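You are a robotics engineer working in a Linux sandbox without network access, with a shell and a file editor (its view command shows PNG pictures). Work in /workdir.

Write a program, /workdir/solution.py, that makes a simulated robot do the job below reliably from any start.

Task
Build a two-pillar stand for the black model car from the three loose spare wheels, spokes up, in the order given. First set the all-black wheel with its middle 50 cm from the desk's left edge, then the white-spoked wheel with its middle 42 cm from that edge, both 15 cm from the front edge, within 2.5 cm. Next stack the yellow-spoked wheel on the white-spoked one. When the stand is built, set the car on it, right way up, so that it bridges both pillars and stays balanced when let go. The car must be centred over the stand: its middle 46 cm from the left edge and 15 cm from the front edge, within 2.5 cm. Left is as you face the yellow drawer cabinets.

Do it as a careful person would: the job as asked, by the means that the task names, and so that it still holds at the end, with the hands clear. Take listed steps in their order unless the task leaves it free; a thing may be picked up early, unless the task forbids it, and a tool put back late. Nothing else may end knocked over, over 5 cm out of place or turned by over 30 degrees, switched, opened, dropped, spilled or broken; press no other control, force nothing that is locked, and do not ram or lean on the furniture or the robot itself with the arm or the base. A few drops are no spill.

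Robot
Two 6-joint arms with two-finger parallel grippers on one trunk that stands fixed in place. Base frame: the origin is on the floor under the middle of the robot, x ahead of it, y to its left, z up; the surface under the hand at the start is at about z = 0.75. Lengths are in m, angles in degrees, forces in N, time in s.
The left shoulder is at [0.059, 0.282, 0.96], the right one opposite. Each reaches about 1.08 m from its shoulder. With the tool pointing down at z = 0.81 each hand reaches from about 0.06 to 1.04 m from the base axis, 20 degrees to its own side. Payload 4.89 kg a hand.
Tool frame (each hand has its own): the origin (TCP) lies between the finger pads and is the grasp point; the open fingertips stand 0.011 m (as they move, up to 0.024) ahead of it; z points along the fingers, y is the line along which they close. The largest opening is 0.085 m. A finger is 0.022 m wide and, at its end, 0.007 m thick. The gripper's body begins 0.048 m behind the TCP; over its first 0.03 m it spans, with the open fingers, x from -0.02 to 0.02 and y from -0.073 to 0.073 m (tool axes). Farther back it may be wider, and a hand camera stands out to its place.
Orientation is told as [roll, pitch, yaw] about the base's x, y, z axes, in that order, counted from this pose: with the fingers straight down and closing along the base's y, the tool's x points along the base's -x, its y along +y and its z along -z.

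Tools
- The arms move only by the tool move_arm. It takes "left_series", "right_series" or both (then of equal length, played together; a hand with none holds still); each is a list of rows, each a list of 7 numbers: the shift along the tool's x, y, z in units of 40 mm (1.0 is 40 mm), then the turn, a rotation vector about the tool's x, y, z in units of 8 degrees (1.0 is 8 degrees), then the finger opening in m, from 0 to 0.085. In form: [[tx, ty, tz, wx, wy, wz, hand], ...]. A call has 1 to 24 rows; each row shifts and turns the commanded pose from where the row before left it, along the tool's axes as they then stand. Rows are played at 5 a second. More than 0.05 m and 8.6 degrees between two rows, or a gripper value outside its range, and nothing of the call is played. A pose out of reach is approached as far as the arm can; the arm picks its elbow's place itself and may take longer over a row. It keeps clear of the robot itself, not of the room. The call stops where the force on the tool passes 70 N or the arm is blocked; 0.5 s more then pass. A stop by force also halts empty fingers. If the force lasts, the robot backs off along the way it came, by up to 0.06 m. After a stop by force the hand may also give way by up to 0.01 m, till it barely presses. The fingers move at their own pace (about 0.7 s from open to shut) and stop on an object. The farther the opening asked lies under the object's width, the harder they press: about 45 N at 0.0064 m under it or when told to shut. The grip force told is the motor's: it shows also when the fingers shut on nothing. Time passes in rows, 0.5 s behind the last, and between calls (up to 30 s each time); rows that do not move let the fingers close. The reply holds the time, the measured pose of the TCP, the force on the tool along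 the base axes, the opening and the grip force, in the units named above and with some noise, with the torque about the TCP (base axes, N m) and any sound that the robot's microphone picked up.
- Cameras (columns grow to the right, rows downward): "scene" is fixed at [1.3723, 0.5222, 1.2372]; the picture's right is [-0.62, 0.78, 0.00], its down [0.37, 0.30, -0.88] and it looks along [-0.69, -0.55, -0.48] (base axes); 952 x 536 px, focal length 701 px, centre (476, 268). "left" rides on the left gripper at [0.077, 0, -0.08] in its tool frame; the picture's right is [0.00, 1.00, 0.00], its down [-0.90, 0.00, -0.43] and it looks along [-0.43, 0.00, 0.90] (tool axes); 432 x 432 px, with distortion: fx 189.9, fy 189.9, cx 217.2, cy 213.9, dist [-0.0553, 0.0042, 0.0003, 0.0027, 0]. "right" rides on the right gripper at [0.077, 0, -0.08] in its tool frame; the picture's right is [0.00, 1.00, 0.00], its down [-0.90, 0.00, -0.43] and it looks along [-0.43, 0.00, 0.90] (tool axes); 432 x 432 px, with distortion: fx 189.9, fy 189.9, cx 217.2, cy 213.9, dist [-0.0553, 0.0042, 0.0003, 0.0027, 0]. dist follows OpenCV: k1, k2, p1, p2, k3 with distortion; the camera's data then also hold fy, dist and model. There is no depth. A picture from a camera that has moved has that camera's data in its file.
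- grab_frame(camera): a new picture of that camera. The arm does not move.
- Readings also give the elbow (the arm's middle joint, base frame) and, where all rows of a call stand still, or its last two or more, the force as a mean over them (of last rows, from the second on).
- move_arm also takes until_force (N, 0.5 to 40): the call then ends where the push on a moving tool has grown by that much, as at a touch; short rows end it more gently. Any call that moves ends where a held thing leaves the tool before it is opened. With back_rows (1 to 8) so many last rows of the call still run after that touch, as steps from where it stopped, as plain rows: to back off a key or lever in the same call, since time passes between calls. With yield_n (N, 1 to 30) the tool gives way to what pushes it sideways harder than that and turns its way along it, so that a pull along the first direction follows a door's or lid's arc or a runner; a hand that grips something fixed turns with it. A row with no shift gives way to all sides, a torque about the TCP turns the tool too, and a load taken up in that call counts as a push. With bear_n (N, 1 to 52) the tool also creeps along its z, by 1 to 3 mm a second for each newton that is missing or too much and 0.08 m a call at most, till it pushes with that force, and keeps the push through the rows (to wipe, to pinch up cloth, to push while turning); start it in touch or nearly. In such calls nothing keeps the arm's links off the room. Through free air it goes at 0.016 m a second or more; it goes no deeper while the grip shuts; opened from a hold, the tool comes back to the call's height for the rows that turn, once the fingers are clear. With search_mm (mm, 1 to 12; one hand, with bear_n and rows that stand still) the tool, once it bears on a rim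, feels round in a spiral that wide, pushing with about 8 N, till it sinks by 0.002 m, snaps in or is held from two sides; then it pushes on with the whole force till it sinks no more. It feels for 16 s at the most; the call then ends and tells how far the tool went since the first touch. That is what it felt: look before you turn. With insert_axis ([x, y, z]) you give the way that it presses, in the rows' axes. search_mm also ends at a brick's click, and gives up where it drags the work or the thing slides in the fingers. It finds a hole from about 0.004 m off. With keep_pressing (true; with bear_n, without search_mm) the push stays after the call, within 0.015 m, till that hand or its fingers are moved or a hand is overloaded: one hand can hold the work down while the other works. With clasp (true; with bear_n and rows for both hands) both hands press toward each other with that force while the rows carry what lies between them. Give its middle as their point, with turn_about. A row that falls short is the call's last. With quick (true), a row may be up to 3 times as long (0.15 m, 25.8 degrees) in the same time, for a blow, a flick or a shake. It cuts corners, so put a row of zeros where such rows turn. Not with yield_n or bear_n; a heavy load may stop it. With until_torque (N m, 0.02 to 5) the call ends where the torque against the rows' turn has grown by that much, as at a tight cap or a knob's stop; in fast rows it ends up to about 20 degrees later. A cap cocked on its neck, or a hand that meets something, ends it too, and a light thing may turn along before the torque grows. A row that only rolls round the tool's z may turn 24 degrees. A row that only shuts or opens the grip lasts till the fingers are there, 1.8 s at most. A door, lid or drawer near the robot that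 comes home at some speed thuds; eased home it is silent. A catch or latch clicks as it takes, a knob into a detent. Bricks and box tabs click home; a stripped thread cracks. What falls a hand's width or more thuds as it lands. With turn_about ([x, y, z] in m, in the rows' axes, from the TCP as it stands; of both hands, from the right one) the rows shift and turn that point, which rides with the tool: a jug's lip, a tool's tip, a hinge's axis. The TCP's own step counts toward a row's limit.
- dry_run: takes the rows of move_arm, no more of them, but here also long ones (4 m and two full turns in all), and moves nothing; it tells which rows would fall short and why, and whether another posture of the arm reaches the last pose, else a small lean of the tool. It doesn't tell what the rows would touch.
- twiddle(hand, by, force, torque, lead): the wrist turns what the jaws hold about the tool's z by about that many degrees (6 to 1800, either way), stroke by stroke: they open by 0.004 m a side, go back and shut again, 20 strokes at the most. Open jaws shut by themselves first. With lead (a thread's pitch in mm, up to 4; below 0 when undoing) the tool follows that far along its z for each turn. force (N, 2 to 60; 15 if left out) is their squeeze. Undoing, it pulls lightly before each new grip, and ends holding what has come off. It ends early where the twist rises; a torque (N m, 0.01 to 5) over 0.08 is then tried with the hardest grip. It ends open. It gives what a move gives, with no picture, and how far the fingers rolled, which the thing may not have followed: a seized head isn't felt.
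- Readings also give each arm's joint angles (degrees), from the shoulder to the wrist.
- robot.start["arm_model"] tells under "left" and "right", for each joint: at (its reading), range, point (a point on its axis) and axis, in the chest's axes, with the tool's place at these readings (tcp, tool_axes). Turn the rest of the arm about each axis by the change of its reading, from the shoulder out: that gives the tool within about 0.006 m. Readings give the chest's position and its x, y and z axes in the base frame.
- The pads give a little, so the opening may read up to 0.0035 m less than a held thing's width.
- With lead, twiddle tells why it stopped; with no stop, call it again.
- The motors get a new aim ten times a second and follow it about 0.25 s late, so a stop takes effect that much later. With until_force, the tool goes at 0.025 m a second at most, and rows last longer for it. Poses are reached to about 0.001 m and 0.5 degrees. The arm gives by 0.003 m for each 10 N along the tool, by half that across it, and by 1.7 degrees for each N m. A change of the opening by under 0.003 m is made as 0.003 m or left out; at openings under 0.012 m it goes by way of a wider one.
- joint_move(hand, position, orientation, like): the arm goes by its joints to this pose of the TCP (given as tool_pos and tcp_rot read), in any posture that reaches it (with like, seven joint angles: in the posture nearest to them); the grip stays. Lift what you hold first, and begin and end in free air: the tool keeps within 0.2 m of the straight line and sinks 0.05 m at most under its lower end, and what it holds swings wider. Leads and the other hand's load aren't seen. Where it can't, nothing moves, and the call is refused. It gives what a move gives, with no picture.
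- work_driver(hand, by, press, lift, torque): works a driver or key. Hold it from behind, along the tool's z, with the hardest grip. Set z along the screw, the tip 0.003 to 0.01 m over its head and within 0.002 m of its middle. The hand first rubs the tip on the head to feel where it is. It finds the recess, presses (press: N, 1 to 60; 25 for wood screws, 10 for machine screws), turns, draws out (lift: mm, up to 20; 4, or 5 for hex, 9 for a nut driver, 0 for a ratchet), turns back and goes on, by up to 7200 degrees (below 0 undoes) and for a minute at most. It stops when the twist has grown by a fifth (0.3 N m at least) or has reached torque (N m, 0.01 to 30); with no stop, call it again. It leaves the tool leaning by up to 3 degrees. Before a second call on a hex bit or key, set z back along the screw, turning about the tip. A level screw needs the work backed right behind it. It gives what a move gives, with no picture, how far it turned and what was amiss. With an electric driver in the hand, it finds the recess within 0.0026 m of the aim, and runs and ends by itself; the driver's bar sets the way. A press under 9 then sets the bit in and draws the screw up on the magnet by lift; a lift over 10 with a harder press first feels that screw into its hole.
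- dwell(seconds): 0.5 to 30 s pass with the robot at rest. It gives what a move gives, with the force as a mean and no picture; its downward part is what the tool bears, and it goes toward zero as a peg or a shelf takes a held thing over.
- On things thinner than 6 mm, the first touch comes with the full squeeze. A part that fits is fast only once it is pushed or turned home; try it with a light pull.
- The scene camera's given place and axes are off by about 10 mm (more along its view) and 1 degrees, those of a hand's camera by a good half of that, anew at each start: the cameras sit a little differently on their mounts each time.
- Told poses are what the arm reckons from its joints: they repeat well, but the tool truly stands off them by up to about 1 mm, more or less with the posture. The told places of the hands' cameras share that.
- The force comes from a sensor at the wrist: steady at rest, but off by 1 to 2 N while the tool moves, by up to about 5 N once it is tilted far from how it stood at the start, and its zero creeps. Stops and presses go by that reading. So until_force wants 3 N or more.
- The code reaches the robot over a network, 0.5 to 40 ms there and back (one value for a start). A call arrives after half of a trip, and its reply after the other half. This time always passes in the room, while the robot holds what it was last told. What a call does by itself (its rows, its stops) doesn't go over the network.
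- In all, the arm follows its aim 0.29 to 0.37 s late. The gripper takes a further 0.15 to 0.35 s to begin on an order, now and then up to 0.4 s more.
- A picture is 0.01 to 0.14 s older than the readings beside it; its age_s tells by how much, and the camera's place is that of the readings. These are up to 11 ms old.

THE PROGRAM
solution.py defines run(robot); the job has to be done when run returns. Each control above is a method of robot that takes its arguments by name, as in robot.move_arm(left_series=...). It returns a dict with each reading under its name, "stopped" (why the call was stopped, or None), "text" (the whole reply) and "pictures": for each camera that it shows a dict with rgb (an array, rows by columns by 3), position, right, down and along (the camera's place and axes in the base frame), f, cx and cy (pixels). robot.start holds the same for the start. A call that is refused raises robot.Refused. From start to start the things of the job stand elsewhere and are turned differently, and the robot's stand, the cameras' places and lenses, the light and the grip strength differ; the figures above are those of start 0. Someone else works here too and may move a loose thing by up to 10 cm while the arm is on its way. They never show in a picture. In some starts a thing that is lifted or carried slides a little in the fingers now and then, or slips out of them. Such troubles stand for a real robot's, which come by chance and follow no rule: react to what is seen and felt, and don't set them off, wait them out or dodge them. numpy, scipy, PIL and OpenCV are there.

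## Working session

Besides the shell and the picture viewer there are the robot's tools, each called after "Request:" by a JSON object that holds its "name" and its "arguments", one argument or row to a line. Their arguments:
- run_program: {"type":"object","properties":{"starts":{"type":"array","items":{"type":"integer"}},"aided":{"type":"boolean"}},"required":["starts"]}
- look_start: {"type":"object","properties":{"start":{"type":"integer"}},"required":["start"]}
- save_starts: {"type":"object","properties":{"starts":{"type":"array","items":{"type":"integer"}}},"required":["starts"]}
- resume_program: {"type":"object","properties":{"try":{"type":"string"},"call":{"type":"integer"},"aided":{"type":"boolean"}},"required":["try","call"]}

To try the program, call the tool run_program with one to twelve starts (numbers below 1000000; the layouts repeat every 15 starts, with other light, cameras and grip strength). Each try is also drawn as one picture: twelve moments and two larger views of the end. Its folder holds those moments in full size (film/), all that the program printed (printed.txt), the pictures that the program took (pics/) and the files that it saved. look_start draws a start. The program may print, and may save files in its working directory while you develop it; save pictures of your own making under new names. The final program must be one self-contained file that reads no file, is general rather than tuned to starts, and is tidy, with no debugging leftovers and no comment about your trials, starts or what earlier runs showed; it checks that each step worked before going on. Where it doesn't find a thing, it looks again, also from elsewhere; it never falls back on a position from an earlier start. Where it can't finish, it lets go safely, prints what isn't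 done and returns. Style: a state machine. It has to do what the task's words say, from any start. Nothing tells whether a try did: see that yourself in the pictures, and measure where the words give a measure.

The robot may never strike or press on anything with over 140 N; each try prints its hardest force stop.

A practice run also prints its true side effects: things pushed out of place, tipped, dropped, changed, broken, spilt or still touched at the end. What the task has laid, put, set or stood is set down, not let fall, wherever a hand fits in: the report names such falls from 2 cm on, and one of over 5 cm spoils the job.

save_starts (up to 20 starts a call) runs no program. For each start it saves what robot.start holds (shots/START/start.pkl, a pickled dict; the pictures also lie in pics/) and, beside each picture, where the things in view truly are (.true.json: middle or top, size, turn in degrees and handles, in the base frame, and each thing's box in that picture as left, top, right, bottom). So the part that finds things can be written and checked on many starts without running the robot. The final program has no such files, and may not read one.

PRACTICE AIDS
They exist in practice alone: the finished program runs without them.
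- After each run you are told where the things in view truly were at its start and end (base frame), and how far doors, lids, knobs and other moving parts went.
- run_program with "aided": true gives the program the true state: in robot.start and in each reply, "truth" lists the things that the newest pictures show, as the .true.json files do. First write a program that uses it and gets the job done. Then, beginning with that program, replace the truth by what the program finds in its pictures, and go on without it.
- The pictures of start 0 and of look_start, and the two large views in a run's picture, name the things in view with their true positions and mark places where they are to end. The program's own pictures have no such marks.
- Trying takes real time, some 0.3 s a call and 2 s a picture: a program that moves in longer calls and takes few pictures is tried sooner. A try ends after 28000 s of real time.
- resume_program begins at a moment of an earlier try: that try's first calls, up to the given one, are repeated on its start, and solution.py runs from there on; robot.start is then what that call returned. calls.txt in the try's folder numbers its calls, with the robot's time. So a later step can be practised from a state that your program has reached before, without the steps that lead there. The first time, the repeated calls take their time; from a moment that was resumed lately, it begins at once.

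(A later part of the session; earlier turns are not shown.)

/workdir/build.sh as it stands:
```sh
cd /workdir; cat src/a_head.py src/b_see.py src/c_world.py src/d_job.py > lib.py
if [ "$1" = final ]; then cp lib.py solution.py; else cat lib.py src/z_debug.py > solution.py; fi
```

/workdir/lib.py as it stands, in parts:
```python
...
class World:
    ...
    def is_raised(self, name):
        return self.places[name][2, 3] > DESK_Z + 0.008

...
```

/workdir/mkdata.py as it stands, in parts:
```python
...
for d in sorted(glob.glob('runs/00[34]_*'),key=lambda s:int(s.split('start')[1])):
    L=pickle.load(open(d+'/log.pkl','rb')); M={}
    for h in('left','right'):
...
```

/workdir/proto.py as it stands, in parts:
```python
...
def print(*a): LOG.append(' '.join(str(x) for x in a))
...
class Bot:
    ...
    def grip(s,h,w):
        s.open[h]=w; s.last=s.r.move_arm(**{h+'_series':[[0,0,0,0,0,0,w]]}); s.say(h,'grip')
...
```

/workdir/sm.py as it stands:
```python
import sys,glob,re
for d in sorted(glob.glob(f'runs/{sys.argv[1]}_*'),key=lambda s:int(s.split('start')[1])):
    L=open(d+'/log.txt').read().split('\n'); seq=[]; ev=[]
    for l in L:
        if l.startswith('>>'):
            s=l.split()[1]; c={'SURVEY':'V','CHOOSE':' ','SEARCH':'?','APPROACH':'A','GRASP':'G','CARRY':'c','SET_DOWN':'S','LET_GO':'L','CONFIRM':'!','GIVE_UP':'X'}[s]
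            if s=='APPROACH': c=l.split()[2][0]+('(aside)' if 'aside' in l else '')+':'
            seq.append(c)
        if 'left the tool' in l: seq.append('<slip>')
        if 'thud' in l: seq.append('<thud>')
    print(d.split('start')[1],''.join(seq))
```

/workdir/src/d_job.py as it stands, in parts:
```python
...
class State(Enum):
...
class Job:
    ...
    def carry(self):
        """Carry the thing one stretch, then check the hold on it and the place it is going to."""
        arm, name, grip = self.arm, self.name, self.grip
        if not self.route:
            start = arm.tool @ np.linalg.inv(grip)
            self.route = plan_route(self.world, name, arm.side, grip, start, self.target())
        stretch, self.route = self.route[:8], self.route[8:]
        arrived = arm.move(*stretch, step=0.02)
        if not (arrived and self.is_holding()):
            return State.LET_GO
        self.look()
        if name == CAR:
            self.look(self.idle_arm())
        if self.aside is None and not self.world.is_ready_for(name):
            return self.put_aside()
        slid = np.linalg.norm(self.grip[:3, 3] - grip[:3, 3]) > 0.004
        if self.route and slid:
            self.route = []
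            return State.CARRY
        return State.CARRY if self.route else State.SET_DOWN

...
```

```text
truly, at the start (base frame, m): black wheel middle [0.791, -0.089, 0.767], turned -113.0 degrees; desk front strip top [0.705, -0.35, 0.75], turned -90.0 degrees; white spoked wheel middle [0.879, -0.07, 0.76], turned -90.0 degrees; yellow spoked wheel middle [0.891, 0.274, 0.76], turned 72.0 degrees; model car chassis middle [0.818, -0.257, 0.782], turned 0.0 degrees; rear left car wheel middle [0.769, -0.176, 0.773], turned to 0.0 degrees (shut 0.0, open 360.0); front left car wheel middle [0.769, -0.324, 0.773], turned to 0.0 degrees (shut 0.0, open 360.0); rear right car wheel middle [0.867, -0.176, 0.773], turned to 0.0 degrees (shut 0.0, open 360.0); front right car wheel middle [0.867, -0.324, 0.773], turned to 0.0 degrees (shut 0.0, open 360.0); bind plug middle [0.908, -0.214, 0.767], turned -78.0 degrees; receiver middle [0.891, -0.217, 0.757], turned -78.0 degrees; bind loop middle [0.926, -0.212, 0.783]; steering servo middle [0.903, -0.256, 0.757], turned -68.0 degrees; servo lead middle [0.927, -0.234, 0.761]; throttle lead middle [0.947, -0.205, 0.775]; sealed label carton middle [0.779, 0.407, 0.765], turned -90.0 degrees
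truly, at the end (base frame, m): black wheel middle [0.719, 0.1, 0.767], turned -113.0 degrees; desk front strip top [0.705, -0.35, 0.75], turned -90.0 degrees; white spoked wheel middle [0.718, 0.18, 0.76], turned -90.0 degrees; yellow spoked wheel middle [0.718, 0.18, 0.78], turned 72.0 degrees; model car chassis middle [0.719, 0.131, 0.811], turned 0.0 degrees; sealed label carton middle [0.779, 0.407, 0.765], turned -90.0 degrees; rear right car wheel middle [0.767, 0.213, 0.808], turned to -2.8 degrees (shut 0.0, open 360.0); rear left car wheel middle [0.669, 0.212, 0.808], turned to 0.2 degrees (shut 0.0, open 360.0); front left car wheel middle [0.67, 0.065, 0.797], turned to 0.5 degrees (shut 0.0, open 360.0); front right car wheel middle [0.768, 0.065, 0.797], turned to 1.0 degrees (shut 0.0, open 360.0); bind plug middle [0.908, -0.214, 0.767], turned -78.0 degrees; bind loop middle [0.926, -0.212, 0.783]; receiver middle [0.891, -0.217, 0.757], turned -78.0 degrees; steering servo middle [0.903, -0.256, 0.757], turned -68.0 degrees; throttle lead middle [0.947, -0.205, 0.775]; transmitter power switch middle [0.955, -0.336, 0.899], slid to 0.0 (shut 0.0, open 0.005)
truly, parts that move: rear left car wheel turns from 0 (shut) to 360 (open) degrees: 0 at the start, -0.1 to 0.2 on the way, 0.2 at the end; front left car wheel turns from 0 (shut) to 360 (open) degrees: 0 at the start, -0.3 to 0.5 on the way, 0.5 at the end; rear right car wheel turns from 0 (shut) to 360 (open) degrees: 0 at the start, -2.8 to 0 on the way, -2.8 at the end; front right car wheel turns from 0 (shut) to 360 (open) degrees: 0 at the start, 0 to 1 on the way, 1 at the end; charge current dial turns from -60 (shut) to 60 (open) degrees: -0 at the start, -0 to -0 on the way, -0 at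 the end; throttle trigger turns from 0 (shut) to 22 (open) degrees: 0 at the start, 0 to 0 on the way, 0 at the end; steering wheel turns from 0 (shut) to 35 (open) degrees: -0 at the start, -0 to -0 on the way, -0 at the end; steering trim knob turns from -120 (shut) to 120 (open) degrees: -0 at the start, -0 to -0 on the way, -0 at the end
Done: the stand is built and the car rests on it.
agra1 aset1 wgra1 wset1 ygra1 yset1 cgra1 cset1

start 112: the program ran to its end; ended at 152 s after 117 calls; force stops 0; side effects: none; picture: runs/006_start112/film.png
truly, at the start (base frame, m): black wheel middle [0.721, -0.103, 0.767], turned -2.0 degrees; desk front strip top [0.705, -0.35, 0.75], turned -90.0 degrees; white spoked wheel middle [0.836, -0.063, 0.76], turned -5.0 degrees; yellow spoked wheel middle [0.83, 0.251, 0.76], turned -87.0 degrees; model car chassis middle [0.752, -0.342, 0.782], turned 0.0 degrees; sealed label carton middle [0.75, 0.407, 0.765], turned -90.0 degrees; rear left car wheel middle [0.703, -0.261, 0.773], turned to 0.0 degrees (shut 0.0, open 360.0); rear right car wheel middle [0.801, -0.261, 0.773], turned to 0.0 degrees (shut 0.0, open 360.0); front left car wheel middle [0.703, -0.409, 0.773], turned to 0.0 degrees (shut 0.0, open 360.0); green pack lead middle [0.885, 0.175, 0.753]; front right car wheel middle [0.801, -0.409, 0.773], turned to 0.0 degrees (shut 0.0, open 360.0)
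truly, at the end (base frame, m): black wheel middle [0.72, 0.1, 0.767], turned -2.0 degrees; desk front strip top [0.705, -0.35, 0.75], turned -90.0 degrees; white spoked wheel middle [0.719, 0.18, 0.76], turned -5.0 degrees; model car chassis middle [0.72, 0.132, 0.811], turned 1.0 degrees; sealed label carton middle [0.75, 0.407, 0.765], turned -90.0 degrees; rear right car wheel middle [0.767, 0.215, 0.808], turned to -0.6 degrees (shut 0.0, open 360.0); rear left car wheel middle [0.669, 0.212, 0.808], turned to -1.3 degrees (shut 0.0, open 360.0); front left car wheel middle [0.673, 0.064, 0.797], turned to -0.9 degrees (shut 0.0, open 360.0); front right car wheel middle [0.771, 0.067, 0.797], turned to 2.4 degrees (shut 0.0, open 360.0); bind loop middle [0.926, -0.212, 0.783]; receiver middle [0.891, -0.217, 0.757], turned -78.0 degrees; throttle lead middle [0.947, -0.205, 0.775]; steering servo middle [0.903, -0.256, 0.757], turned -68.0 degrees; servo lead middle [0.927, -0.234, 0.761]; steering trim knob middle [0.939, -0.388, 0.929], turned to -0.0 degrees (shut -120.0, open 120.0); switch box middle [0.958, -0.219, 0.754], turned -74.0 degrees
truly, parts that move: rear left car wheel turns from 0 (shut) to 360 (open) degrees: 0 at the start, -1.3 to 0 on the way, -1.3 at the end; rear right car wheel turns from 0 (shut) to 360 (open) degrees: 0 at the start, -0.6 to 0.4 on the way, -0.6 at the end; front left car wheel turns from 0 (shut) to 360 (open) degrees: 0 at the start, -0.9 to 0 on the way, -0.9 at the end; front right car wheel turns from 0 (shut) to 360 (open) degrees: 0 at the start, 0 to 2.4 on the way, 2.4 at the end; charge current dial turns from -60 (shut) to 60 (open) degrees: -0 at the start, -0 to -0 on the way, -0 at the end; charger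 start key slides from 0 (shut) to 2 (open) mm: -0 at the start, -0 to -0 on the way, -0 at the end; steering trim knob turns from -120 (shut) to 120 (open) degrees: -0 at the start, -0 to -0 on the way, -0 at the end; steering rate knob turns from -120 (shut) to 120 (open) degrees: -0 at the start, -0 to -0 on the way, -0 at the end
Done: the stand is built and the car rests on it.
agra1 aset1 wgra1 wset1 ygra1 yset1 cgra1 cset1

start 113: the program ran to its end; ended at 161 s after 117 calls; force stops 0; side effects: none; picture: runs/006_start113/film.png
truly, at the start (base frame, m): black wheel middle [0.719, -0.05, 0.767], turned -90.0 degrees; desk front strip top [0.705, -0.3, 0.75], turned -90.0 degrees; white spoked wheel middle [0.829, -0.02, 0.76], turned -90.0 degrees; yellow spoked wheel middle [0.848, 0.329, 0.76], turned -169.0 degrees; model car chassis middle [0.767, -0.342, 0.782], turned 0.0 degrees; rear left car wheel middle [0.718, -0.261, 0.773], turned to 0.0 degrees (shut 0.0, open 360.0); rear right car wheel middle [0.816, -0.261, 0.773], turned to 0.0 degrees (shut 0.0, open 360.0); front left car wheel middle [0.718, -0.409, 0.773], turned to 0.0 degrees (shut 0.0, open 360.0); sealed label carton middle [0.729, 0.457, 0.765], turned -90.0 degrees; front right car wheel middle [0.816, -0.409, 0.773], turned to 0.0 degrees (shut 0.0, open 360.0); bind plug middle [0.908, -0.164, 0.767], turned -78.0 degrees; receiver middle [0.891, -0.167, 0.757], turned -78.0 degrees; steering servo middle [0.903, -0.206, 0.757], turned -68.0 degrees; bind loop middle [0.926, -0.162, 0.783]; transmitter middle [0.955, -0.331, 0.846], turned -121.0 degrees; throttle trigger middle [0.969, -0.307, 0.871], turned to 0.0 degrees (shut 0.0, open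 22.0)
truly, at the end (base frame, m): black wheel middle [0.721, 0.151, 0.767], turned -90.0 degrees; desk front strip top [0.705, -0.3, 0.75], turned -90.0 degrees; white spoked wheel middle [0.718, 0.23, 0.76], turned -90.0 degrees; model car chassis middle [0.722, 0.182, 0.811], turned 3.0 degrees; sealed label carton middle [0.729, 0.457, 0.765], turned -90.0 degrees; rear right car wheel middle [0.767, 0.266, 0.808], turned to -0.4 degrees (shut 0.0, open 360.0); rear left car wheel middle [0.669, 0.261, 0.808], turned to -0.9 degrees (shut 0.0, open 360.0); front left car wheel middle [0.676, 0.114, 0.797], turned to -0.5 degrees (shut 0.0, open 360.0); front right car wheel middle [0.774, 0.119, 0.797], turned to 0.1 degrees (shut 0.0, open 360.0); bind plug middle [0.908, -0.164, 0.767], turned -78.0 degrees; bind loop middle [0.926, -0.162, 0.783]; receiver middle [0.891, -0.167, 0.757], turned -78.0 degrees; steering servo middle [0.903, -0.206, 0.757], turned -68.0 degrees; throttle lead middle [0.947, -0.155, 0.775]; servo lead middle [0.927, -0.184, 0.761]; switch box middle [0.958, -0.169, 0.754], turned -74.0 degrees
truly, parts that move: rear left car wheel turns from 0 (shut) to 360 (open) degrees: 0 at the start, -0.9 to 0 on the way, -0.9 at the end; rear right car wheel turns from 0 (shut) to 360 (open) degrees: 0 at the start, -0.4 to 0 on the way, -0.4 at the end; front left car wheel turns from 0 (shut) to 360 (open) degrees: 0 at the start, -0.5 to 0 on the way, -0.5 at the end; front right car wheel turns from 0 (shut) to 360 (open) degrees: 0 at the start, -0.1 to 0.1 on the way, 0.1 at the end; throttle trigger turns from 0 (shut) to 22 (open) degrees: 0 at the start, 0 to 0 on the way, 0 at the end; charge current dial turns from -60 (shut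) to 60 (open) degrees: -0 at the start, -0 to -0 on the way, -0 at the end; charger start key slides from 0 (shut) to 2 (open) mm: -0 at the start, -0 to -0 on the way, -0 at the end; steering wheel turns from 0 (shut) to 35 (open) degrees: -0 at the start, -0 to -0 on the way, -0 at the end
Done: the stand is built and the car rests on it.
agra1 aset1 wgra1 wset1 ygra1 yset1 cgra1 cset1

start 114: the program ran to its end; ended at 170 s after 129 calls; force stops 0; side effects: none; picture: runs/006_start114/film.png
truly, at the start (base frame, m): black wheel middle [0.727, -0.061, 0.767], turned -82.0 degrees; desk front strip top [0.655, -0.3, 0.75], turned -90.0 degrees; white spoked wheel middle [0.825, -0.02, 0.76], turned -90.0 degrees; yellow spoked wheel middle [0.842, 0.363, 0.76], turned -104.0 degrees; model car chassis middle [0.774, -0.308, 0.782], turned 0.0 degrees; rear left car wheel middle [0.725, -0.227, 0.773], turned to 0.0 degrees (shut 0.0, open 360.0); steering trim knob middle [0.889, -0.338, 0.929], turned to -0.0 degrees (shut -120.0, open 120.0); steering rate knob middle [0.877, -0.357, 0.919], turned to -0.0 degrees (shut -120.0, open 120.0); throttle trim knob middle [0.906, -0.348, 0.929], turned to -0.0 degrees (shut -120.0, open 120.0); throttle rate knob middle [0.894, -0.367, 0.919], turned to -0.0 degrees (shut -120.0, open 120.0); front left car wheel middle [0.725, -0.375, 0.773], turned to 0.0 degrees (shut 0.0, open 360.0); rear right car wheel middle [0.823, -0.227, 0.773], turned to 0.0 degrees (shut 0.0, open 360.0); throttle trigger middle [0.919, -0.307, 0.871], turned to 0.0 degrees (shut 0.0, open 22.0); transmitter middle [0.905, -0.331, 0.846], turned -121.0 degrees; steering wheel middle [0.946, -0.325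, 0.902], turned to -0.0 degrees (shut 0.0, open 35.0); front right car wheel middle [0.823, -0.375, 0.773], turned to 0.0 degrees (shut 0.0, open 360.0)
truly, at the end (base frame, m): black wheel middle [0.67, 0.149, 0.767], turned -82.0 degrees; desk front strip top [0.655, -0.3, 0.75], turned -90.0 degrees; white spoked wheel middle [0.669, 0.23, 0.76], turned -90.0 degrees; model car chassis middle [0.671, 0.181, 0.811], turned 1.0 degrees; sealed label carton middle [0.725, 0.457, 0.765], turned -90.0 degrees; rear right car wheel middle [0.718, 0.264, 0.807], turned to -2.2 degrees (shut 0.0, open 360.0); rear left car wheel middle [0.62, 0.261, 0.808], turned to -0.5 degrees (shut 0.0, open 360.0); front left car wheel middle [0.623, 0.114, 0.797], turned to -0.1 degrees (shut 0.0, open 360.0); front right car wheel middle [0.721, 0.116, 0.797], turned to 2.7 degrees (shut 0.0, open 360.0); bind plug middle [0.858, -0.164, 0.767], turned -78.0 degrees; bind loop middle [0.876, -0.162, 0.783]; receiver middle [0.841, -0.167, 0.757], turned -78.0 degrees; steering servo middle [0.853, -0.206, 0.757], turned -68.0 degrees; throttle lead middle [0.897, -0.155, 0.775]; servo lead middle [0.877, -0.184, 0.761]; blue jumper middle [0.92, -0.092, 0.766], turned -93.0 degrees
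truly, parts that move: rear left car wheel turns from 0 (shut) to 360 (open) degrees: 0 at the start, -0.5 to 0 on the way, -0.5 at the end; steering trim knob turns from -120 (shut) to 120 (open) degrees: -0 at the start, -0 to -0 on the way, -0 at the end; steering rate knob turns from -120 (shut) to 120 (open) degrees: -0 at the start, -0 to -0 on the way, -0 at the end; throttle trim knob turns from -120 (shut) to 120 (open) degrees: -0 at the start, -0 to -0 on the way, -0 at the end; throttle rate knob turns from -120 (shut) to 120 (open) degrees: -0 at the start, -0 to -0 on the way, -0 at the end; front left car wheel turns from 0 (shut) to 360 (open) degrees: 0 at the start, -0.1 to 0.1 on the way, -0.1 at the end; rear right car wheel turns from 0 (shut) to 360 (open) degrees: 0 at the start, -2.2 to 0 on the way, -2.2 at the end; throttle trigger turns from 0 (shut) to 22 (open) degrees: 0 at the start, 0 to 0 on the way, 0 at the end
Done: the stand is built and the car rests on it.
agra1 aset1 wgra1 wset1 ygra2 yset1 cgra1 cset1

start 115: the program ran to its end; ended at 156 s after 124 calls; force stops 0; side effects: none; picture: runs/006_start115/film.png
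truly, at the start (base frame, m): black wheel middle [0.787, -0.138, 0.767], turned 14.0 degrees; desk front strip top [0.705, -0.4, 0.75], turned -90.0 degrees; white spoked wheel middle [0.874, -0.12, 0.76], turned -90.0 degrees; yellow spoked wheel middle [0.893, 0.276, 0.76], turned -126.0 degrees; model car chassis middle [0.801, -0.293, 0.782], turned 0.0 degrees; sealed label carton middle [0.774, 0.357, 0.765], turned -90.0 degrees; green pack plug middle [0.888, 0.18, 0.753], turned 4.0 degrees; green pack lead middle [0.885, 0.125, 0.753]; green label pack middle [0.885, 0.03, 0.758], turned -90.0 degrees; rear left car wheel middle [0.752, -0.212, 0.773], turned to 0.0 degrees (shut 0.0, open 360.0); gold pack plug middle [0.943, 0.18, 0.753], turned 4.0 degrees; gold pack lead middle [0.94, 0.125, 0.753]; front left car wheel middle [0.752, -0.36, 0.773], turned to 0.0 degrees (shut 0.0, open 360.0); gold label pack middle [0.94, 0.03, 0.758], turned -90.0 degrees; rear right car wheel middle [0.85, -0.212, 0.773], turned to 0.0 degrees (shut 0.0, open 360.0)
truly, at the end (base frame, m): black wheel middle [0.721, 0.049, 0.767], turned 18.0 degrees; desk front strip top [0.705, -0.4, 0.75], turned -90.0 degrees; white spoked wheel middle [0.72, 0.13, 0.76], turned -90.0 degrees; model car chassis middle [0.72, 0.08, 0.811], turned 0.0 degrees; sealed label carton middle [0.774, 0.357, 0.765], turned -90.0 degrees; rear left car wheel middle [0.671, 0.162, 0.808], turned to -1.5 degrees (shut 0.0, open 360.0); rear right car wheel middle [0.769, 0.162, 0.808], turned to -2.5 degrees (shut 0.0, open 360.0); front left car wheel middle [0.672, 0.014, 0.797], turned to 0.8 degrees (shut 0.0, open 360.0); front right car wheel middle [0.77, 0.014, 0.797],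 turned to 1.2 degrees (shut 0.0, open 360.0); bind plug middle [0.908, -0.264, 0.767], turned -78.0 degrees; bind loop middle [0.926, -0.262, 0.783]; servo plug middle [0.909, -0.271, 0.767], turned -78.0 degrees; receiver middle [0.891, -0.267, 0.757], turned -78.0 degrees; servo spline middle [0.887, -0.309, 0.757], turned to -0.0 degrees (shut -60.0, open 60.0); throttle lead middle [0.947, -0.255, 0.775]; steering servo middle [0.903, -0.306, 0.757], turned -68.0 degrees
truly, parts that move: rear left car wheel turns from 0 (shut) to 360 (open) degrees: 0 at the start, -1.5 to 0 on the way, -1.5 at the end; front left car wheel turns from 0 (shut) to 360 (open) degrees: 0 at the start, -0.2 to 0.8 on the way, 0.8 at the end; rear right car wheel turns from 0 (shut) to 360 (open) degrees: 0 at the start, -2.5 to 0.6 on the way, -2.5 at the end; charge current dial turns from -60 (shut) to 60 (open) degrees: -0 at the start, -0 to -0 on the way, -0 at the end; charger start key slides from 0 (shut) to 2 (open) mm: -0 at the start, -0 to -0 on the way, -0 at the end; front right car wheel turns from 0 (shut) to 360 (open) degrees: 0 at the start, 0 to 1.2 on the way, 1.2 at the end; servo spline turns from -60 (shut) to 60 (open) degrees: -0 at the start, -0 to -0 on the way, -0 at the end; steering trim knob turns from -120 (shut) to 120 (open) degrees: -0 at the start, -0 to -0 on the way, -0 at the end
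Done: the stand is built and the car rests on it.
agra2 aset1 wgra1 wset1 ygra1 yset1 cgra1 cset1

start 116: the program ran to its end; ended at 160 s after 119 calls; force stops 0; side effects: none; picture: runs/006_start116/film.png
truly, at the start (base frame, m): black wheel middle [0.738, -0.06, 0.767], turned -91.0 degrees; desk front strip top [0.755, -0.3, 0.75], turned -90.0 degrees; white spoked wheel middle [0.854, -0.03, 0.76], turned -91.0 degrees; yellow spoked wheel middle [0.865, 0.37, 0.76], turned -66.0 degrees; model car chassis middle [0.773, -0.343, 0.782], turned 0.0 degrees; rear left car wheel middle [0.724, -0.262, 0.773], turned to 0.0 degrees (shut 0.0, open 360.0); sealed label carton middle [0.754, 0.457, 0.765], turned -90.0 degrees; rear right car wheel middle [0.822, -0.262, 0.773], turned to 0.0 degrees (shut 0.0, open 360.0); front left car wheel middle [0.724, -0.41, 0.773], turned to 0.0 degrees (shut 0.0, open 360.0); front right car wheel middle [0.822, -0.41, 0.773], turned to 0.0 degrees (shut 0.0, open 360.0)
truly, at the end (base frame, m): black wheel middle [0.77, 0.15, 0.767], turned -91.0 degrees; desk front strip top [0.755, -0.3, 0.75], turned -90.0 degrees; white spoked wheel middle [0.77, 0.229, 0.76], turned -91.0 degrees; model car chassis middle [0.772, 0.18, 0.811], turned 0.0 degrees; sealed label carton middle [0.754, 0.457, 0.765], turned -90.0 degrees; rear left car wheel middle [0.723, 0.262, 0.808], turned to -1.3 degrees (shut 0.0, open 360.0); rear right car wheel middle [0.821, 0.261, 0.808], turned to -3.7 degrees (shut 0.0, open 360.0); front left car wheel middle [0.722, 0.114, 0.797], turned to 4.1 degrees (shut 0.0, open 360.0); front right car wheel middle [0.82, 0.113, 0.797], turned to 4.6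 degrees (shut 0.0, open 360.0); bind plug middle [0.958, -0.164, 0.767], turned -78.0 degrees; bind loop middle [0.976, -0.162, 0.783]; receiver middle [0.941, -0.167, 0.757], turned -78.0 degrees; steering servo middle [0.953, -0.206, 0.757], turned -68.0 degrees; throttle lead middle [0.997, -0.155, 0.775]; servo lead middle [0.977, -0.184, 0.761]; steering trim knob middle [0.989, -0.338, 0.929], turned to -0.0 degrees (shut -120.0, open 120.0)
truly, parts that move: rear left car wheel turns from 0 (shut) to 360 (open) degrees: 0 at the start, -1.3 to 0 on the way, -1.3 at the end; rear right car wheel turns from 0 (shut) to 360 (open) degrees: 0 at the start, -3.7 to 0.4 on the way, -3.7 at the end; front left car wheel turns from 0 (shut) to 360 (open) degrees: 0 at the start, -0.4 to 4.1 on the way, 4.1 at the end; front right car wheel turns from 0 (shut) to 360 (open) degrees: 0 at the start, 0 to 4.6 on the way, 4.6 at the end; charge current dial turns from -60 (shut) to 60 (open) degrees: -0 at the start, -0 to -0 on the way, -0 at the end; charger start key slides from 0 (shut) to 2 (open) mm: -0 at the start, -0 to -0 on the way, -0 at the end; steering trim knob turns from -120 (shut) to 120 (open) degrees: -0 at the start, -0 to -0 on the way, -0 at the end; steering rate knob turns from -120 (shut) to 120 (open) degrees: -0 at the start, -0 to -0 on the way, -0 at the end
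Done: the stand is built and the car rests on it.
agra1 aset1 wgra1 wset1 ygra1 yset1 cgra1 cset1

start 117: the program ran to its end; ended at 156 s after 120 calls; force stops 0; side effects: none; picture: runs/006_start117/film.png
truly, at the start (base frame, m): black wheel middle [0.766, -0.159, 0.767], turned 151.0 degrees; desk front strip top [0.705, -0.4, 0.75], turned -90.0 degrees; white spoked wheel middle [0.879, -0.12, 0.76], turned -90.0 degrees; yellow spoked wheel middle [0.885, 0.215, 0.76], turned -6.0 degrees; model car chassis middle [0.787, -0.467, 0.782], turned 0.0 degrees; rear left car wheel middle [0.738, -0.386, 0.773], turned to 0.0 degrees (shut 0.0, open 360.0); sealed label carton middle [0.779, 0.357, 0.765], turned -90.0 degrees; rear right car wheel middle [0.836, -0.386, 0.773], turned to 0.0 degrees (shut 0.0, open 360.0); front left car wheel middle [0.738, -0.534, 0.773], turned to 0.0 degrees (shut 0.0, open 360.0); receiver middle [0.891, -0.267, 0.757], turned -78.0 degrees; bind plug middle [0.908, -0.264, 0.767], turned -78.0 degrees; steering servo middle [0.903, -0.306, 0.757], turned -68.0 degrees; bind loop middle [0.926, -0.262, 0.783]; servo lead middle [0.927, -0.284, 0.761]; throttle lead middle [0.947, -0.255, 0.775]; green pack lead middle [0.885, 0.125, 0.753]
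truly, at the end (base frame, m): desk front strip top [0.705, -0.4, 0.75], turned -90.0 degrees; white spoked wheel middle [0.718, 0.131, 0.76], turned -89.0 degrees; yellow spoked wheel middle [0.718, 0.129, 0.78], turned -6.0 degrees; model car chassis middle [0.718, 0.081, 0.811], turned 0.0 degrees; sealed label carton middle [0.779, 0.357, 0.765], turned -90.0 degrees; rear right car wheel middle [0.767, 0.162, 0.808], turned to -1.6 degrees (shut 0.0, open 360.0); rear left car wheel middle [0.669, 0.162, 0.808], turned to -1.4 degrees (shut 0.0, open 360.0); front right car wheel middle [0.767, 0.014, 0.797], turned to 2.7 degrees (shut 0.0, open 360.0); front left car wheel middle [0.669, 0.015, 0.797], turned to 0.7 degrees (shut 0.0, open 360.0); bind plug middle [0.908, -0.264, 0.767], turned -78.0 degrees; bind loop middle [0.926, -0.262, 0.783]; receiver middle [0.891, -0.267, 0.757], turned -78.0 degrees; steering servo middle [0.903, -0.306, 0.757], turned -68.0 degrees; throttle lead middle [0.947, -0.255, 0.775]; transmitter power switch middle [0.955, -0.386, 0.899], slid to 0.0 (shut 0.0, open 0.005); servo lead middle [0.927, -0.284, 0.761]
truly, parts that move: rear left car wheel turns from 0 (shut) to 360 (open) degrees: 0 at the start, -1.4 to 0 on the way, -1.4 at the end; rear right car wheel turns from 0 (shut) to 360 (open) degrees: 0 at the start, -1.6 to 0 on the way, -1.6 at the end; front left car wheel turns from 0 (shut) to 360 (open) degrees: 0 at the start, -0.1 to 0.7 on the way, 0.7 at the end; charge current dial turns from -60 (shut) to 60 (open) degrees: -0 at the start, -0 to -0 on the way, -0 at the end; charger start key slides from 0 (shut) to 2 (open) mm: -0 at the start, -0 to -0 on the way, -0 at the end; throttle trigger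 turns from 0 (shut) to 22 (open) degrees: 0 at the start, 0 to 0 on the way, 0 at the end; transmitter power switch slides from 0 (shut) to 5 (open) mm: 0 at the start, 0 to 0 on the way, 0 at the end; servo spline turns from -60 (shut) to 60 (open) degrees: -0 at the start, -0 to -0 on the way, -0 at the end
Done: the stand is built and the car rests on it.
agra1 aset1 wgra1 wset1 ygra1 yset1 cgra1 cset1

start 118: the program ran to its end; ended at 159 s after 117 calls; force stops 0; side effects: none; picture: runs/006_start118/film.png
truly, at the start (base frame, m): black wheel middle [0.705, -0.084, 0.767], turned 152.0 degrees; desk front strip top [0.705, -0.35, 0.75], turned -90.0 degrees; white spoked wheel middle [0.832, -0.07, 0.76], turned -90.0 degrees; yellow spoked wheel middle [0.822, 0.257, 0.76], turned 83.0 degrees; model car chassis middle [0.735, -0.383, 0.782], turned 0.0 degrees; rear left car wheel middle [0.686, -0.302, 0.773], turned to 0.0 degrees (shut 0.0, open 360.0); sealed label carton middle [0.732, 0.407, 0.765], turned -90.0 degrees; rear right car wheel middle [0.784, -0.302, 0.773], turned to 0.0 degrees (shut 0.0, open 360.0); front left car wheel middle [0.686, -0.45, 0.773], turned to 0.0 degrees (shut 0.0, open 360.0)
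truly, at the end (base frame, m): black wheel middle [0.72, 0.1, 0.767], turned 151.0 degrees; desk front strip top [0.705, -0.35, 0.75], turned -90.0 degrees; white spoked wheel middle [0.719, 0.178, 0.76], turned -90.0 degrees; model car chassis middle [0.721, 0.131, 0.811], turned 1.0 degrees; sealed label carton middle [0.732, 0.407, 0.765], turned -90.0 degrees; rear right car wheel middle [0.769, 0.213, 0.808], turned to -1.8 degrees (shut 0.0, open 360.0); rear left car wheel middle [0.671, 0.212, 0.808], turned to -0.6 degrees (shut 0.0, open 360.0); front left car wheel middle [0.673, 0.064, 0.797], turned to 0.1 degrees (shut 0.0, open 360.0); front right car wheel middle [0.771, 0.065, 0.797], turned to 1.2 degrees (shut 0.0, open 360.0); bind loop middle [0.926, -0.212, 0.783]; receiver middle [0.891, -0.217, 0.757], turned -78.0 degrees; throttle lead middle [0.947, -0.205, 0.775]; steering servo middle [0.903, -0.256, 0.757], turned -68.0 degrees; servo lead middle [0.927, -0.234, 0.761]; steering trim knob middle [0.939, -0.388, 0.929], turned to -0.0 degrees (shut -120.0, open 120.0); switch box middle [0.958, -0.219, 0.754], turned -74.0 degrees
truly, parts that move: rear left car wheel turns from 0 (shut) to 360 (open) degrees: 0 at the start, -0.6 to 0 on the way, -0.6 at the end; rear right car wheel turns from 0 (shut) to 360 (open) degrees: 0 at the start, -1.8 to 0 on the way, -1.8 at the end; front left car wheel turns from 0 (shut) to 360 (open) degrees: 0 at the start, 0 to 0.3 on the way, 0.1 at the end; charge current dial turns from -60 (shut) to 60 (open) degrees: -0 at the start, -0 to -0 on the way, -0 at the end; charger start key slides from 0 (shut) to 2 (open) mm: -0 at the start, -0 to -0 on the way, -0 at the end; steering trim knob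 turns from -120 (shut) to 120 (open) degrees: -0 at the start, -0 to -0 on the way, -0 at the end; steering rate knob turns from -120 (shut) to 120 (open) degrees: -0 at the start, -0 to -0 on the way, -0 at the end; brake knob turns from -120 (shut) to 120 (open) degrees: -0 at the start, -0 to -0 on the way, -0 at the end
Done: the stand is built and the car rests on it.
agra1 aset1 wgra1 wset1 ygra1 yset1 cgra1 cset1

start 119: the program ran to its end; ended at 158 s after 114 calls; force stops 0; side effects: none; picture: runs/006_start119/film.png
truly, at the start (base frame, m): black wheel middle [0.737, -0.081, 0.767], turned -66.0 degrees; desk front strip top [0.705, -0.35, 0.75], turned -90.0 degrees; white spoked wheel middle [0.86, -0.07, 0.76], turned -90.0 degrees; yellow spoked wheel middle [0.861, 0.328, 0.76], turned -72.0 degrees; model car chassis middle [0.78, -0.307, 0.782], turned 0.0 degrees; rear left car wheel middle [0.731, -0.226, 0.773], turned to 0.0 degrees (shut 0.0, open 360.0); sealed label carton middle [0.76, 0.407, 0.765], turned -90.0 degrees; front left car wheel middle [0.731, -0.374, 0.773], turned to 0.0 degrees (shut 0.0, open 360.0); rear right car wheel middle [0.829, -0.226, 0.773], turned to 0.0 degrees (shut 0.0, open 360.0); green pack lead middle [0.885, 0.175, 0.753]; green pack plug middle [0.888, 0.23, 0.753], turned 4.0 degrees; steering trim knob middle [0.939, -0.388, 0.929], turned to -0.0 degrees (shut -120.0, open 120.0); steering rate knob middle [0.927, -0.407, 0.919], turned to -0.0 degrees (shut -120.0, open 120.0); brake knob middle [0.916, -0.426, 0.909], turned to -0.0 degrees (shut -120.0, open 120.0); front right car wheel middle [0.829, -0.374, 0.773], turned to 0.0 degrees (shut 0.0, open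 360.0); throttle trim knob middle [0.956, -0.398, 0.929], turned to -0.0 degrees (shut -120.0, open 120.0)
truly, at the end (base frame, m): black wheel middle [0.72, 0.098, 0.767], turned -65.0 degrees; desk front strip top [0.705, -0.35, 0.75], turned -90.0 degrees; white spoked wheel middle [0.719, 0.179, 0.76], turned -93.0 degrees; model car chassis middle [0.719, 0.129, 0.811], turned 0.0 degrees; sealed label carton middle [0.76, 0.407, 0.765], turned -90.0 degrees; rear right car wheel middle [0.767, 0.21, 0.808], turned to -0.3 degrees (shut 0.0, open 360.0); rear left car wheel middle [0.669, 0.21, 0.807], turned to -0.9 degrees (shut 0.0, open 360.0); front left car wheel middle [0.67, 0.062, 0.797], turned to -0.9 degrees (shut 0.0, open 360.0); front right car wheel middle [0.768, 0.063, 0.797], turned to 2.5 degrees (shut 0.0, open 360.0); bind plug middle [0.908, -0.214, 0.767], turned -78.0 degrees; bind loop middle [0.926, -0.212, 0.783]; servo plug middle [0.909, -0.221, 0.767], turned -78.0 degrees; receiver middle [0.891, -0.217, 0.757], turned -78.0 degrees; servo spline middle [0.887, -0.259, 0.757], turned to -0.0 degrees (shut -60.0, open 60.0); steering servo middle [0.903, -0.256, 0.757], turned -68.0 degrees; throttle lead middle [0.947, -0.205, 0.775]
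truly, parts that move: rear left car wheel turns from 0 (shut) to 360 (open) degrees: 0 at the start, -0.9 to 0 on the way, -0.9 at the end; front left car wheel turns from 0 (shut) to 360 (open) degrees: 0 at the start, -0.9 to 0 on the way, -0.9 at the end; rear right car wheel turns from 0 (shut) to 360 (open) degrees: 0 at the start, -0.3 to 0.1 on the way, -0.3 at the end; steering trim knob turns from -120 (shut) to 120 (open) degrees: -0 at the start, -0 to -0 on the way, -0 at the end; steering rate knob turns from -120 (shut) to 120 (open) degrees: -0 at the start, -0 to -0 on the way, -0 at the end; brake knob turns from -120 (shut) to 120 (open) degrees: -0 at the start, -0 to -0 on the way, -0 at the end; front right car wheel turns from 0 (shut) to 360 (open) degrees: 0 at the start, 0 to 2.5 on the way, 2.5 at the end; throttle trim knob turns from -120 (shut) to 120 (open) degrees: -0 at the start, -0 to -0 on the way, -0 at the end
Done: the stand is built and the car rests on it.
agra1 aset1 wgra1 wset1 ygra1 yset1 cgra1 cset1
```

```bash
cd /workdir && python sm.py 005; python sm.py 006; python - <<'E'
import glob,pickle,sys
sys.path.insert(0,'.')
from lib import *
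for d in sorted(glob.glob('runs/00[56]_*')):
    L=pickle.load(open(d+'/log.pkl','rb'))['pics']; out={}
    for p in L:
        h=p.get('held')
        if h and h in p['after']:
            g=np.linalg.inv(p['after'][h])@p['tool']
            if np.linalg.norm(g[:3,3])<.08: out.setdefault(h[0],[]).append(int(round(g[2,3]*1000)))
    print(d[14:],' '.join(k+str(v).replace(' ','') for k,v in out.items()))
E
```

```text
105 V a:GcccSL w:GcccSL y:GccSL c:GcccccSL !
106 V a:GccSL w:GcccSL y:GccSL c:GccccSL !
110 V a:GccSL w:GcccSL y:GL y:GcSL c:GccccSL !
107 V a:GccSL w:GcccSL y:GccSL c:GcccccSL !
108 V a:GccSL w:GcccSL y:GccSL c:GccccSL !
109 V a:GccSL w:GcccSL y:GL y:GccSL c:GccccSL !
111 V a:GccSL w:GcccSL y:GccSL c:GccccSL !
112 V a:GccSL w:GcccSL y:GccSL c:GcccccSL !
113 V a:GccSL w:GcccSL y:GccSL c:GcccccSL !
114 V a:GccSL w:GcccSL y:GL y:GcccSL c:GcccccSL !
115 V a:GL a:GccSL w:GcccSL y:GcccSL c:GccccSL !
116 V a:GcccSL w:GcccSL y:GccSL c:GcccccSL !
117 V a:GccSL w:GcccSL y:GccSL c:GccccccSL !
118 V a:GccSL w:GcccSL y:GccSL c:GcccccSL !
119 V a:GccSL w:GcccSL y:GccSL c:GccccSL !
105 a[25,45,45,46] w[28,28,29,28] y[25,26,25] c[23,23,23,22,22,23]
106 a[23,23,23] w[25,25,26,25] y[25,24,24] c[20,20,20,20,19]
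110 a[23,23,22] w[24,24,25,25] y[26,26] c[19,19,19,19,19]
107 a[22,22,22] w[24,24,24,24] y[24,24,24] c[20,19,19,19,20,19]
108 a[23,23,23] w[24,23,23,23] y[24,23,23] c[19,19,19,19,19]
109 a[24,24,24] w[24,24,24,24] y[24,24,24] c[22,21,23,23,23]
111 a[24,24,24] w[25,26,26,26] y[25,25,25] c[23,23,23,23,23]
112 a[23,23,23] w[25,25,25,25] y[23,23,24] c[20,20,20,27,27,27]
113 a[23,23,23] w[24,24,24,24] y[24,24,24] c[22,22,22,22,21,22]
114 a[25,25,25] w[24,24,24,24] y[25,24,25,25] c[20,20,20,20,21,20]
115 a[24,24,24] w[25,25,25,25] y[23,24,24,24] c[22,22,22,22,22]
116 a[24,24,24,24] w[25,25,25,25] y[24,23,22] c[22,22,22,22,22,22]
117 a[23,23,23] w[24,24,23,24] y[24,23,23] c[19,24,24,24,25,24,24]
118 a[23,23,23] w[27,27,28,27] y[24,24,24] c[21,21,21,21,21,21]
119 a[24,23,23] w[24,25,25,25] y[25,25,25] c[19,19,19,19,19]
```

```bash
cd /workdir && awk '/CARRY all-b/{f=1} f' runs/005_start105/log.txt | cut -c1-120 | sed 's/ 0\./ ./g; s/(0\./(./g; s/,0\./,./g; s/ w\*\?(.*//' | head -18; grep -l "LOST" runs/00[34]*/log.txt | tr '\n' ' '; for f in $(grep -l "LOST" runs/00[34]*/log.txt); do echo $f $(grep -B1 LOST $f | grep snap | cut -c1-32); done
```

```text
>> CARRY all-b 
   mv r 9 [0.795, .029, .796, .0, -8.4, -0.4] w .0456 F [0.2, -0.6, -0.5] t 43.4 
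   see 12 aH(.796,.028,.771 t0 h-0)
<< CARRY cpu .9
>> CARRY all-b 
   mv r 8 [0.772, .136, .797, .0, -8.4, -0.4] w .0451 F [-0.5, -0.3, .4] t 45.8 
   see 13 aH(.775,.136,.752 t0 h-0)
<< CARRY cpu .2
>> CARRY all-b 
   mv r 3 [0.768, .148, .814, .0, -8.4, -0.4] w .0451 F [0.3, -0.5, -0.6] t 47.4 
   see 14 aH(.771,.148,.769 t0 h-0)
<< SET_DOWN cpu .3
>> SET_DOWN all-b 
   mv r 1 [0.767, .149, .815, .0, -8.4, -0.4] w .0451 F [0.3, -0.3, -0.5] t 48.3 
   mv r 15 [0.766, .15, .797, .0, -8.4, -0.4] w .0451 F [0.2, .2, 1.1] t 51.4 stopped in row 12 (right hand): the f
   see 15 aH(.770,.149,.751 t0 h-0)
<< LET_GO cpu .1
>> LET_GO all-b 
runs/004_start10/log.txt runs/004_start4/log.txt runs/004_start6/log.txt runs/004_start7/log.txt runs/004_start8/log.txt runs/004_start10/log.txt snap over white spoked wheel [ snap over yellow spoked wheel
runs/004_start4/log.txt snap over model car chassis [(
runs/004_start6/log.txt snap over model car chassis [(
runs/004_start7/log.txt snap lifted white spoked wheel
runs/004_start8/log.txt snap over model car chassis [(
```

```bash
cd /workdir && python - <<'E'
d=open('src/d_job.py').read()
d=d.replace('''        slid = np.linalg.norm(self.grip[:3, 3] - grip[:3, 3]) > 0.004
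        if self.route and slid:
''','''        if self.grip[2, 3] > self.plan.grip[2, 3] + 0.012 and not self.world.is_raised(name):
            return State.LET_GO
        if self.route and np.linalg.norm(self.grip[:3, 3] - grip[:3, 3]) > 0.004:
''')
open('src/d_job.py','w').write(d)
E
sh build.sh
```

```text
(no output)
```

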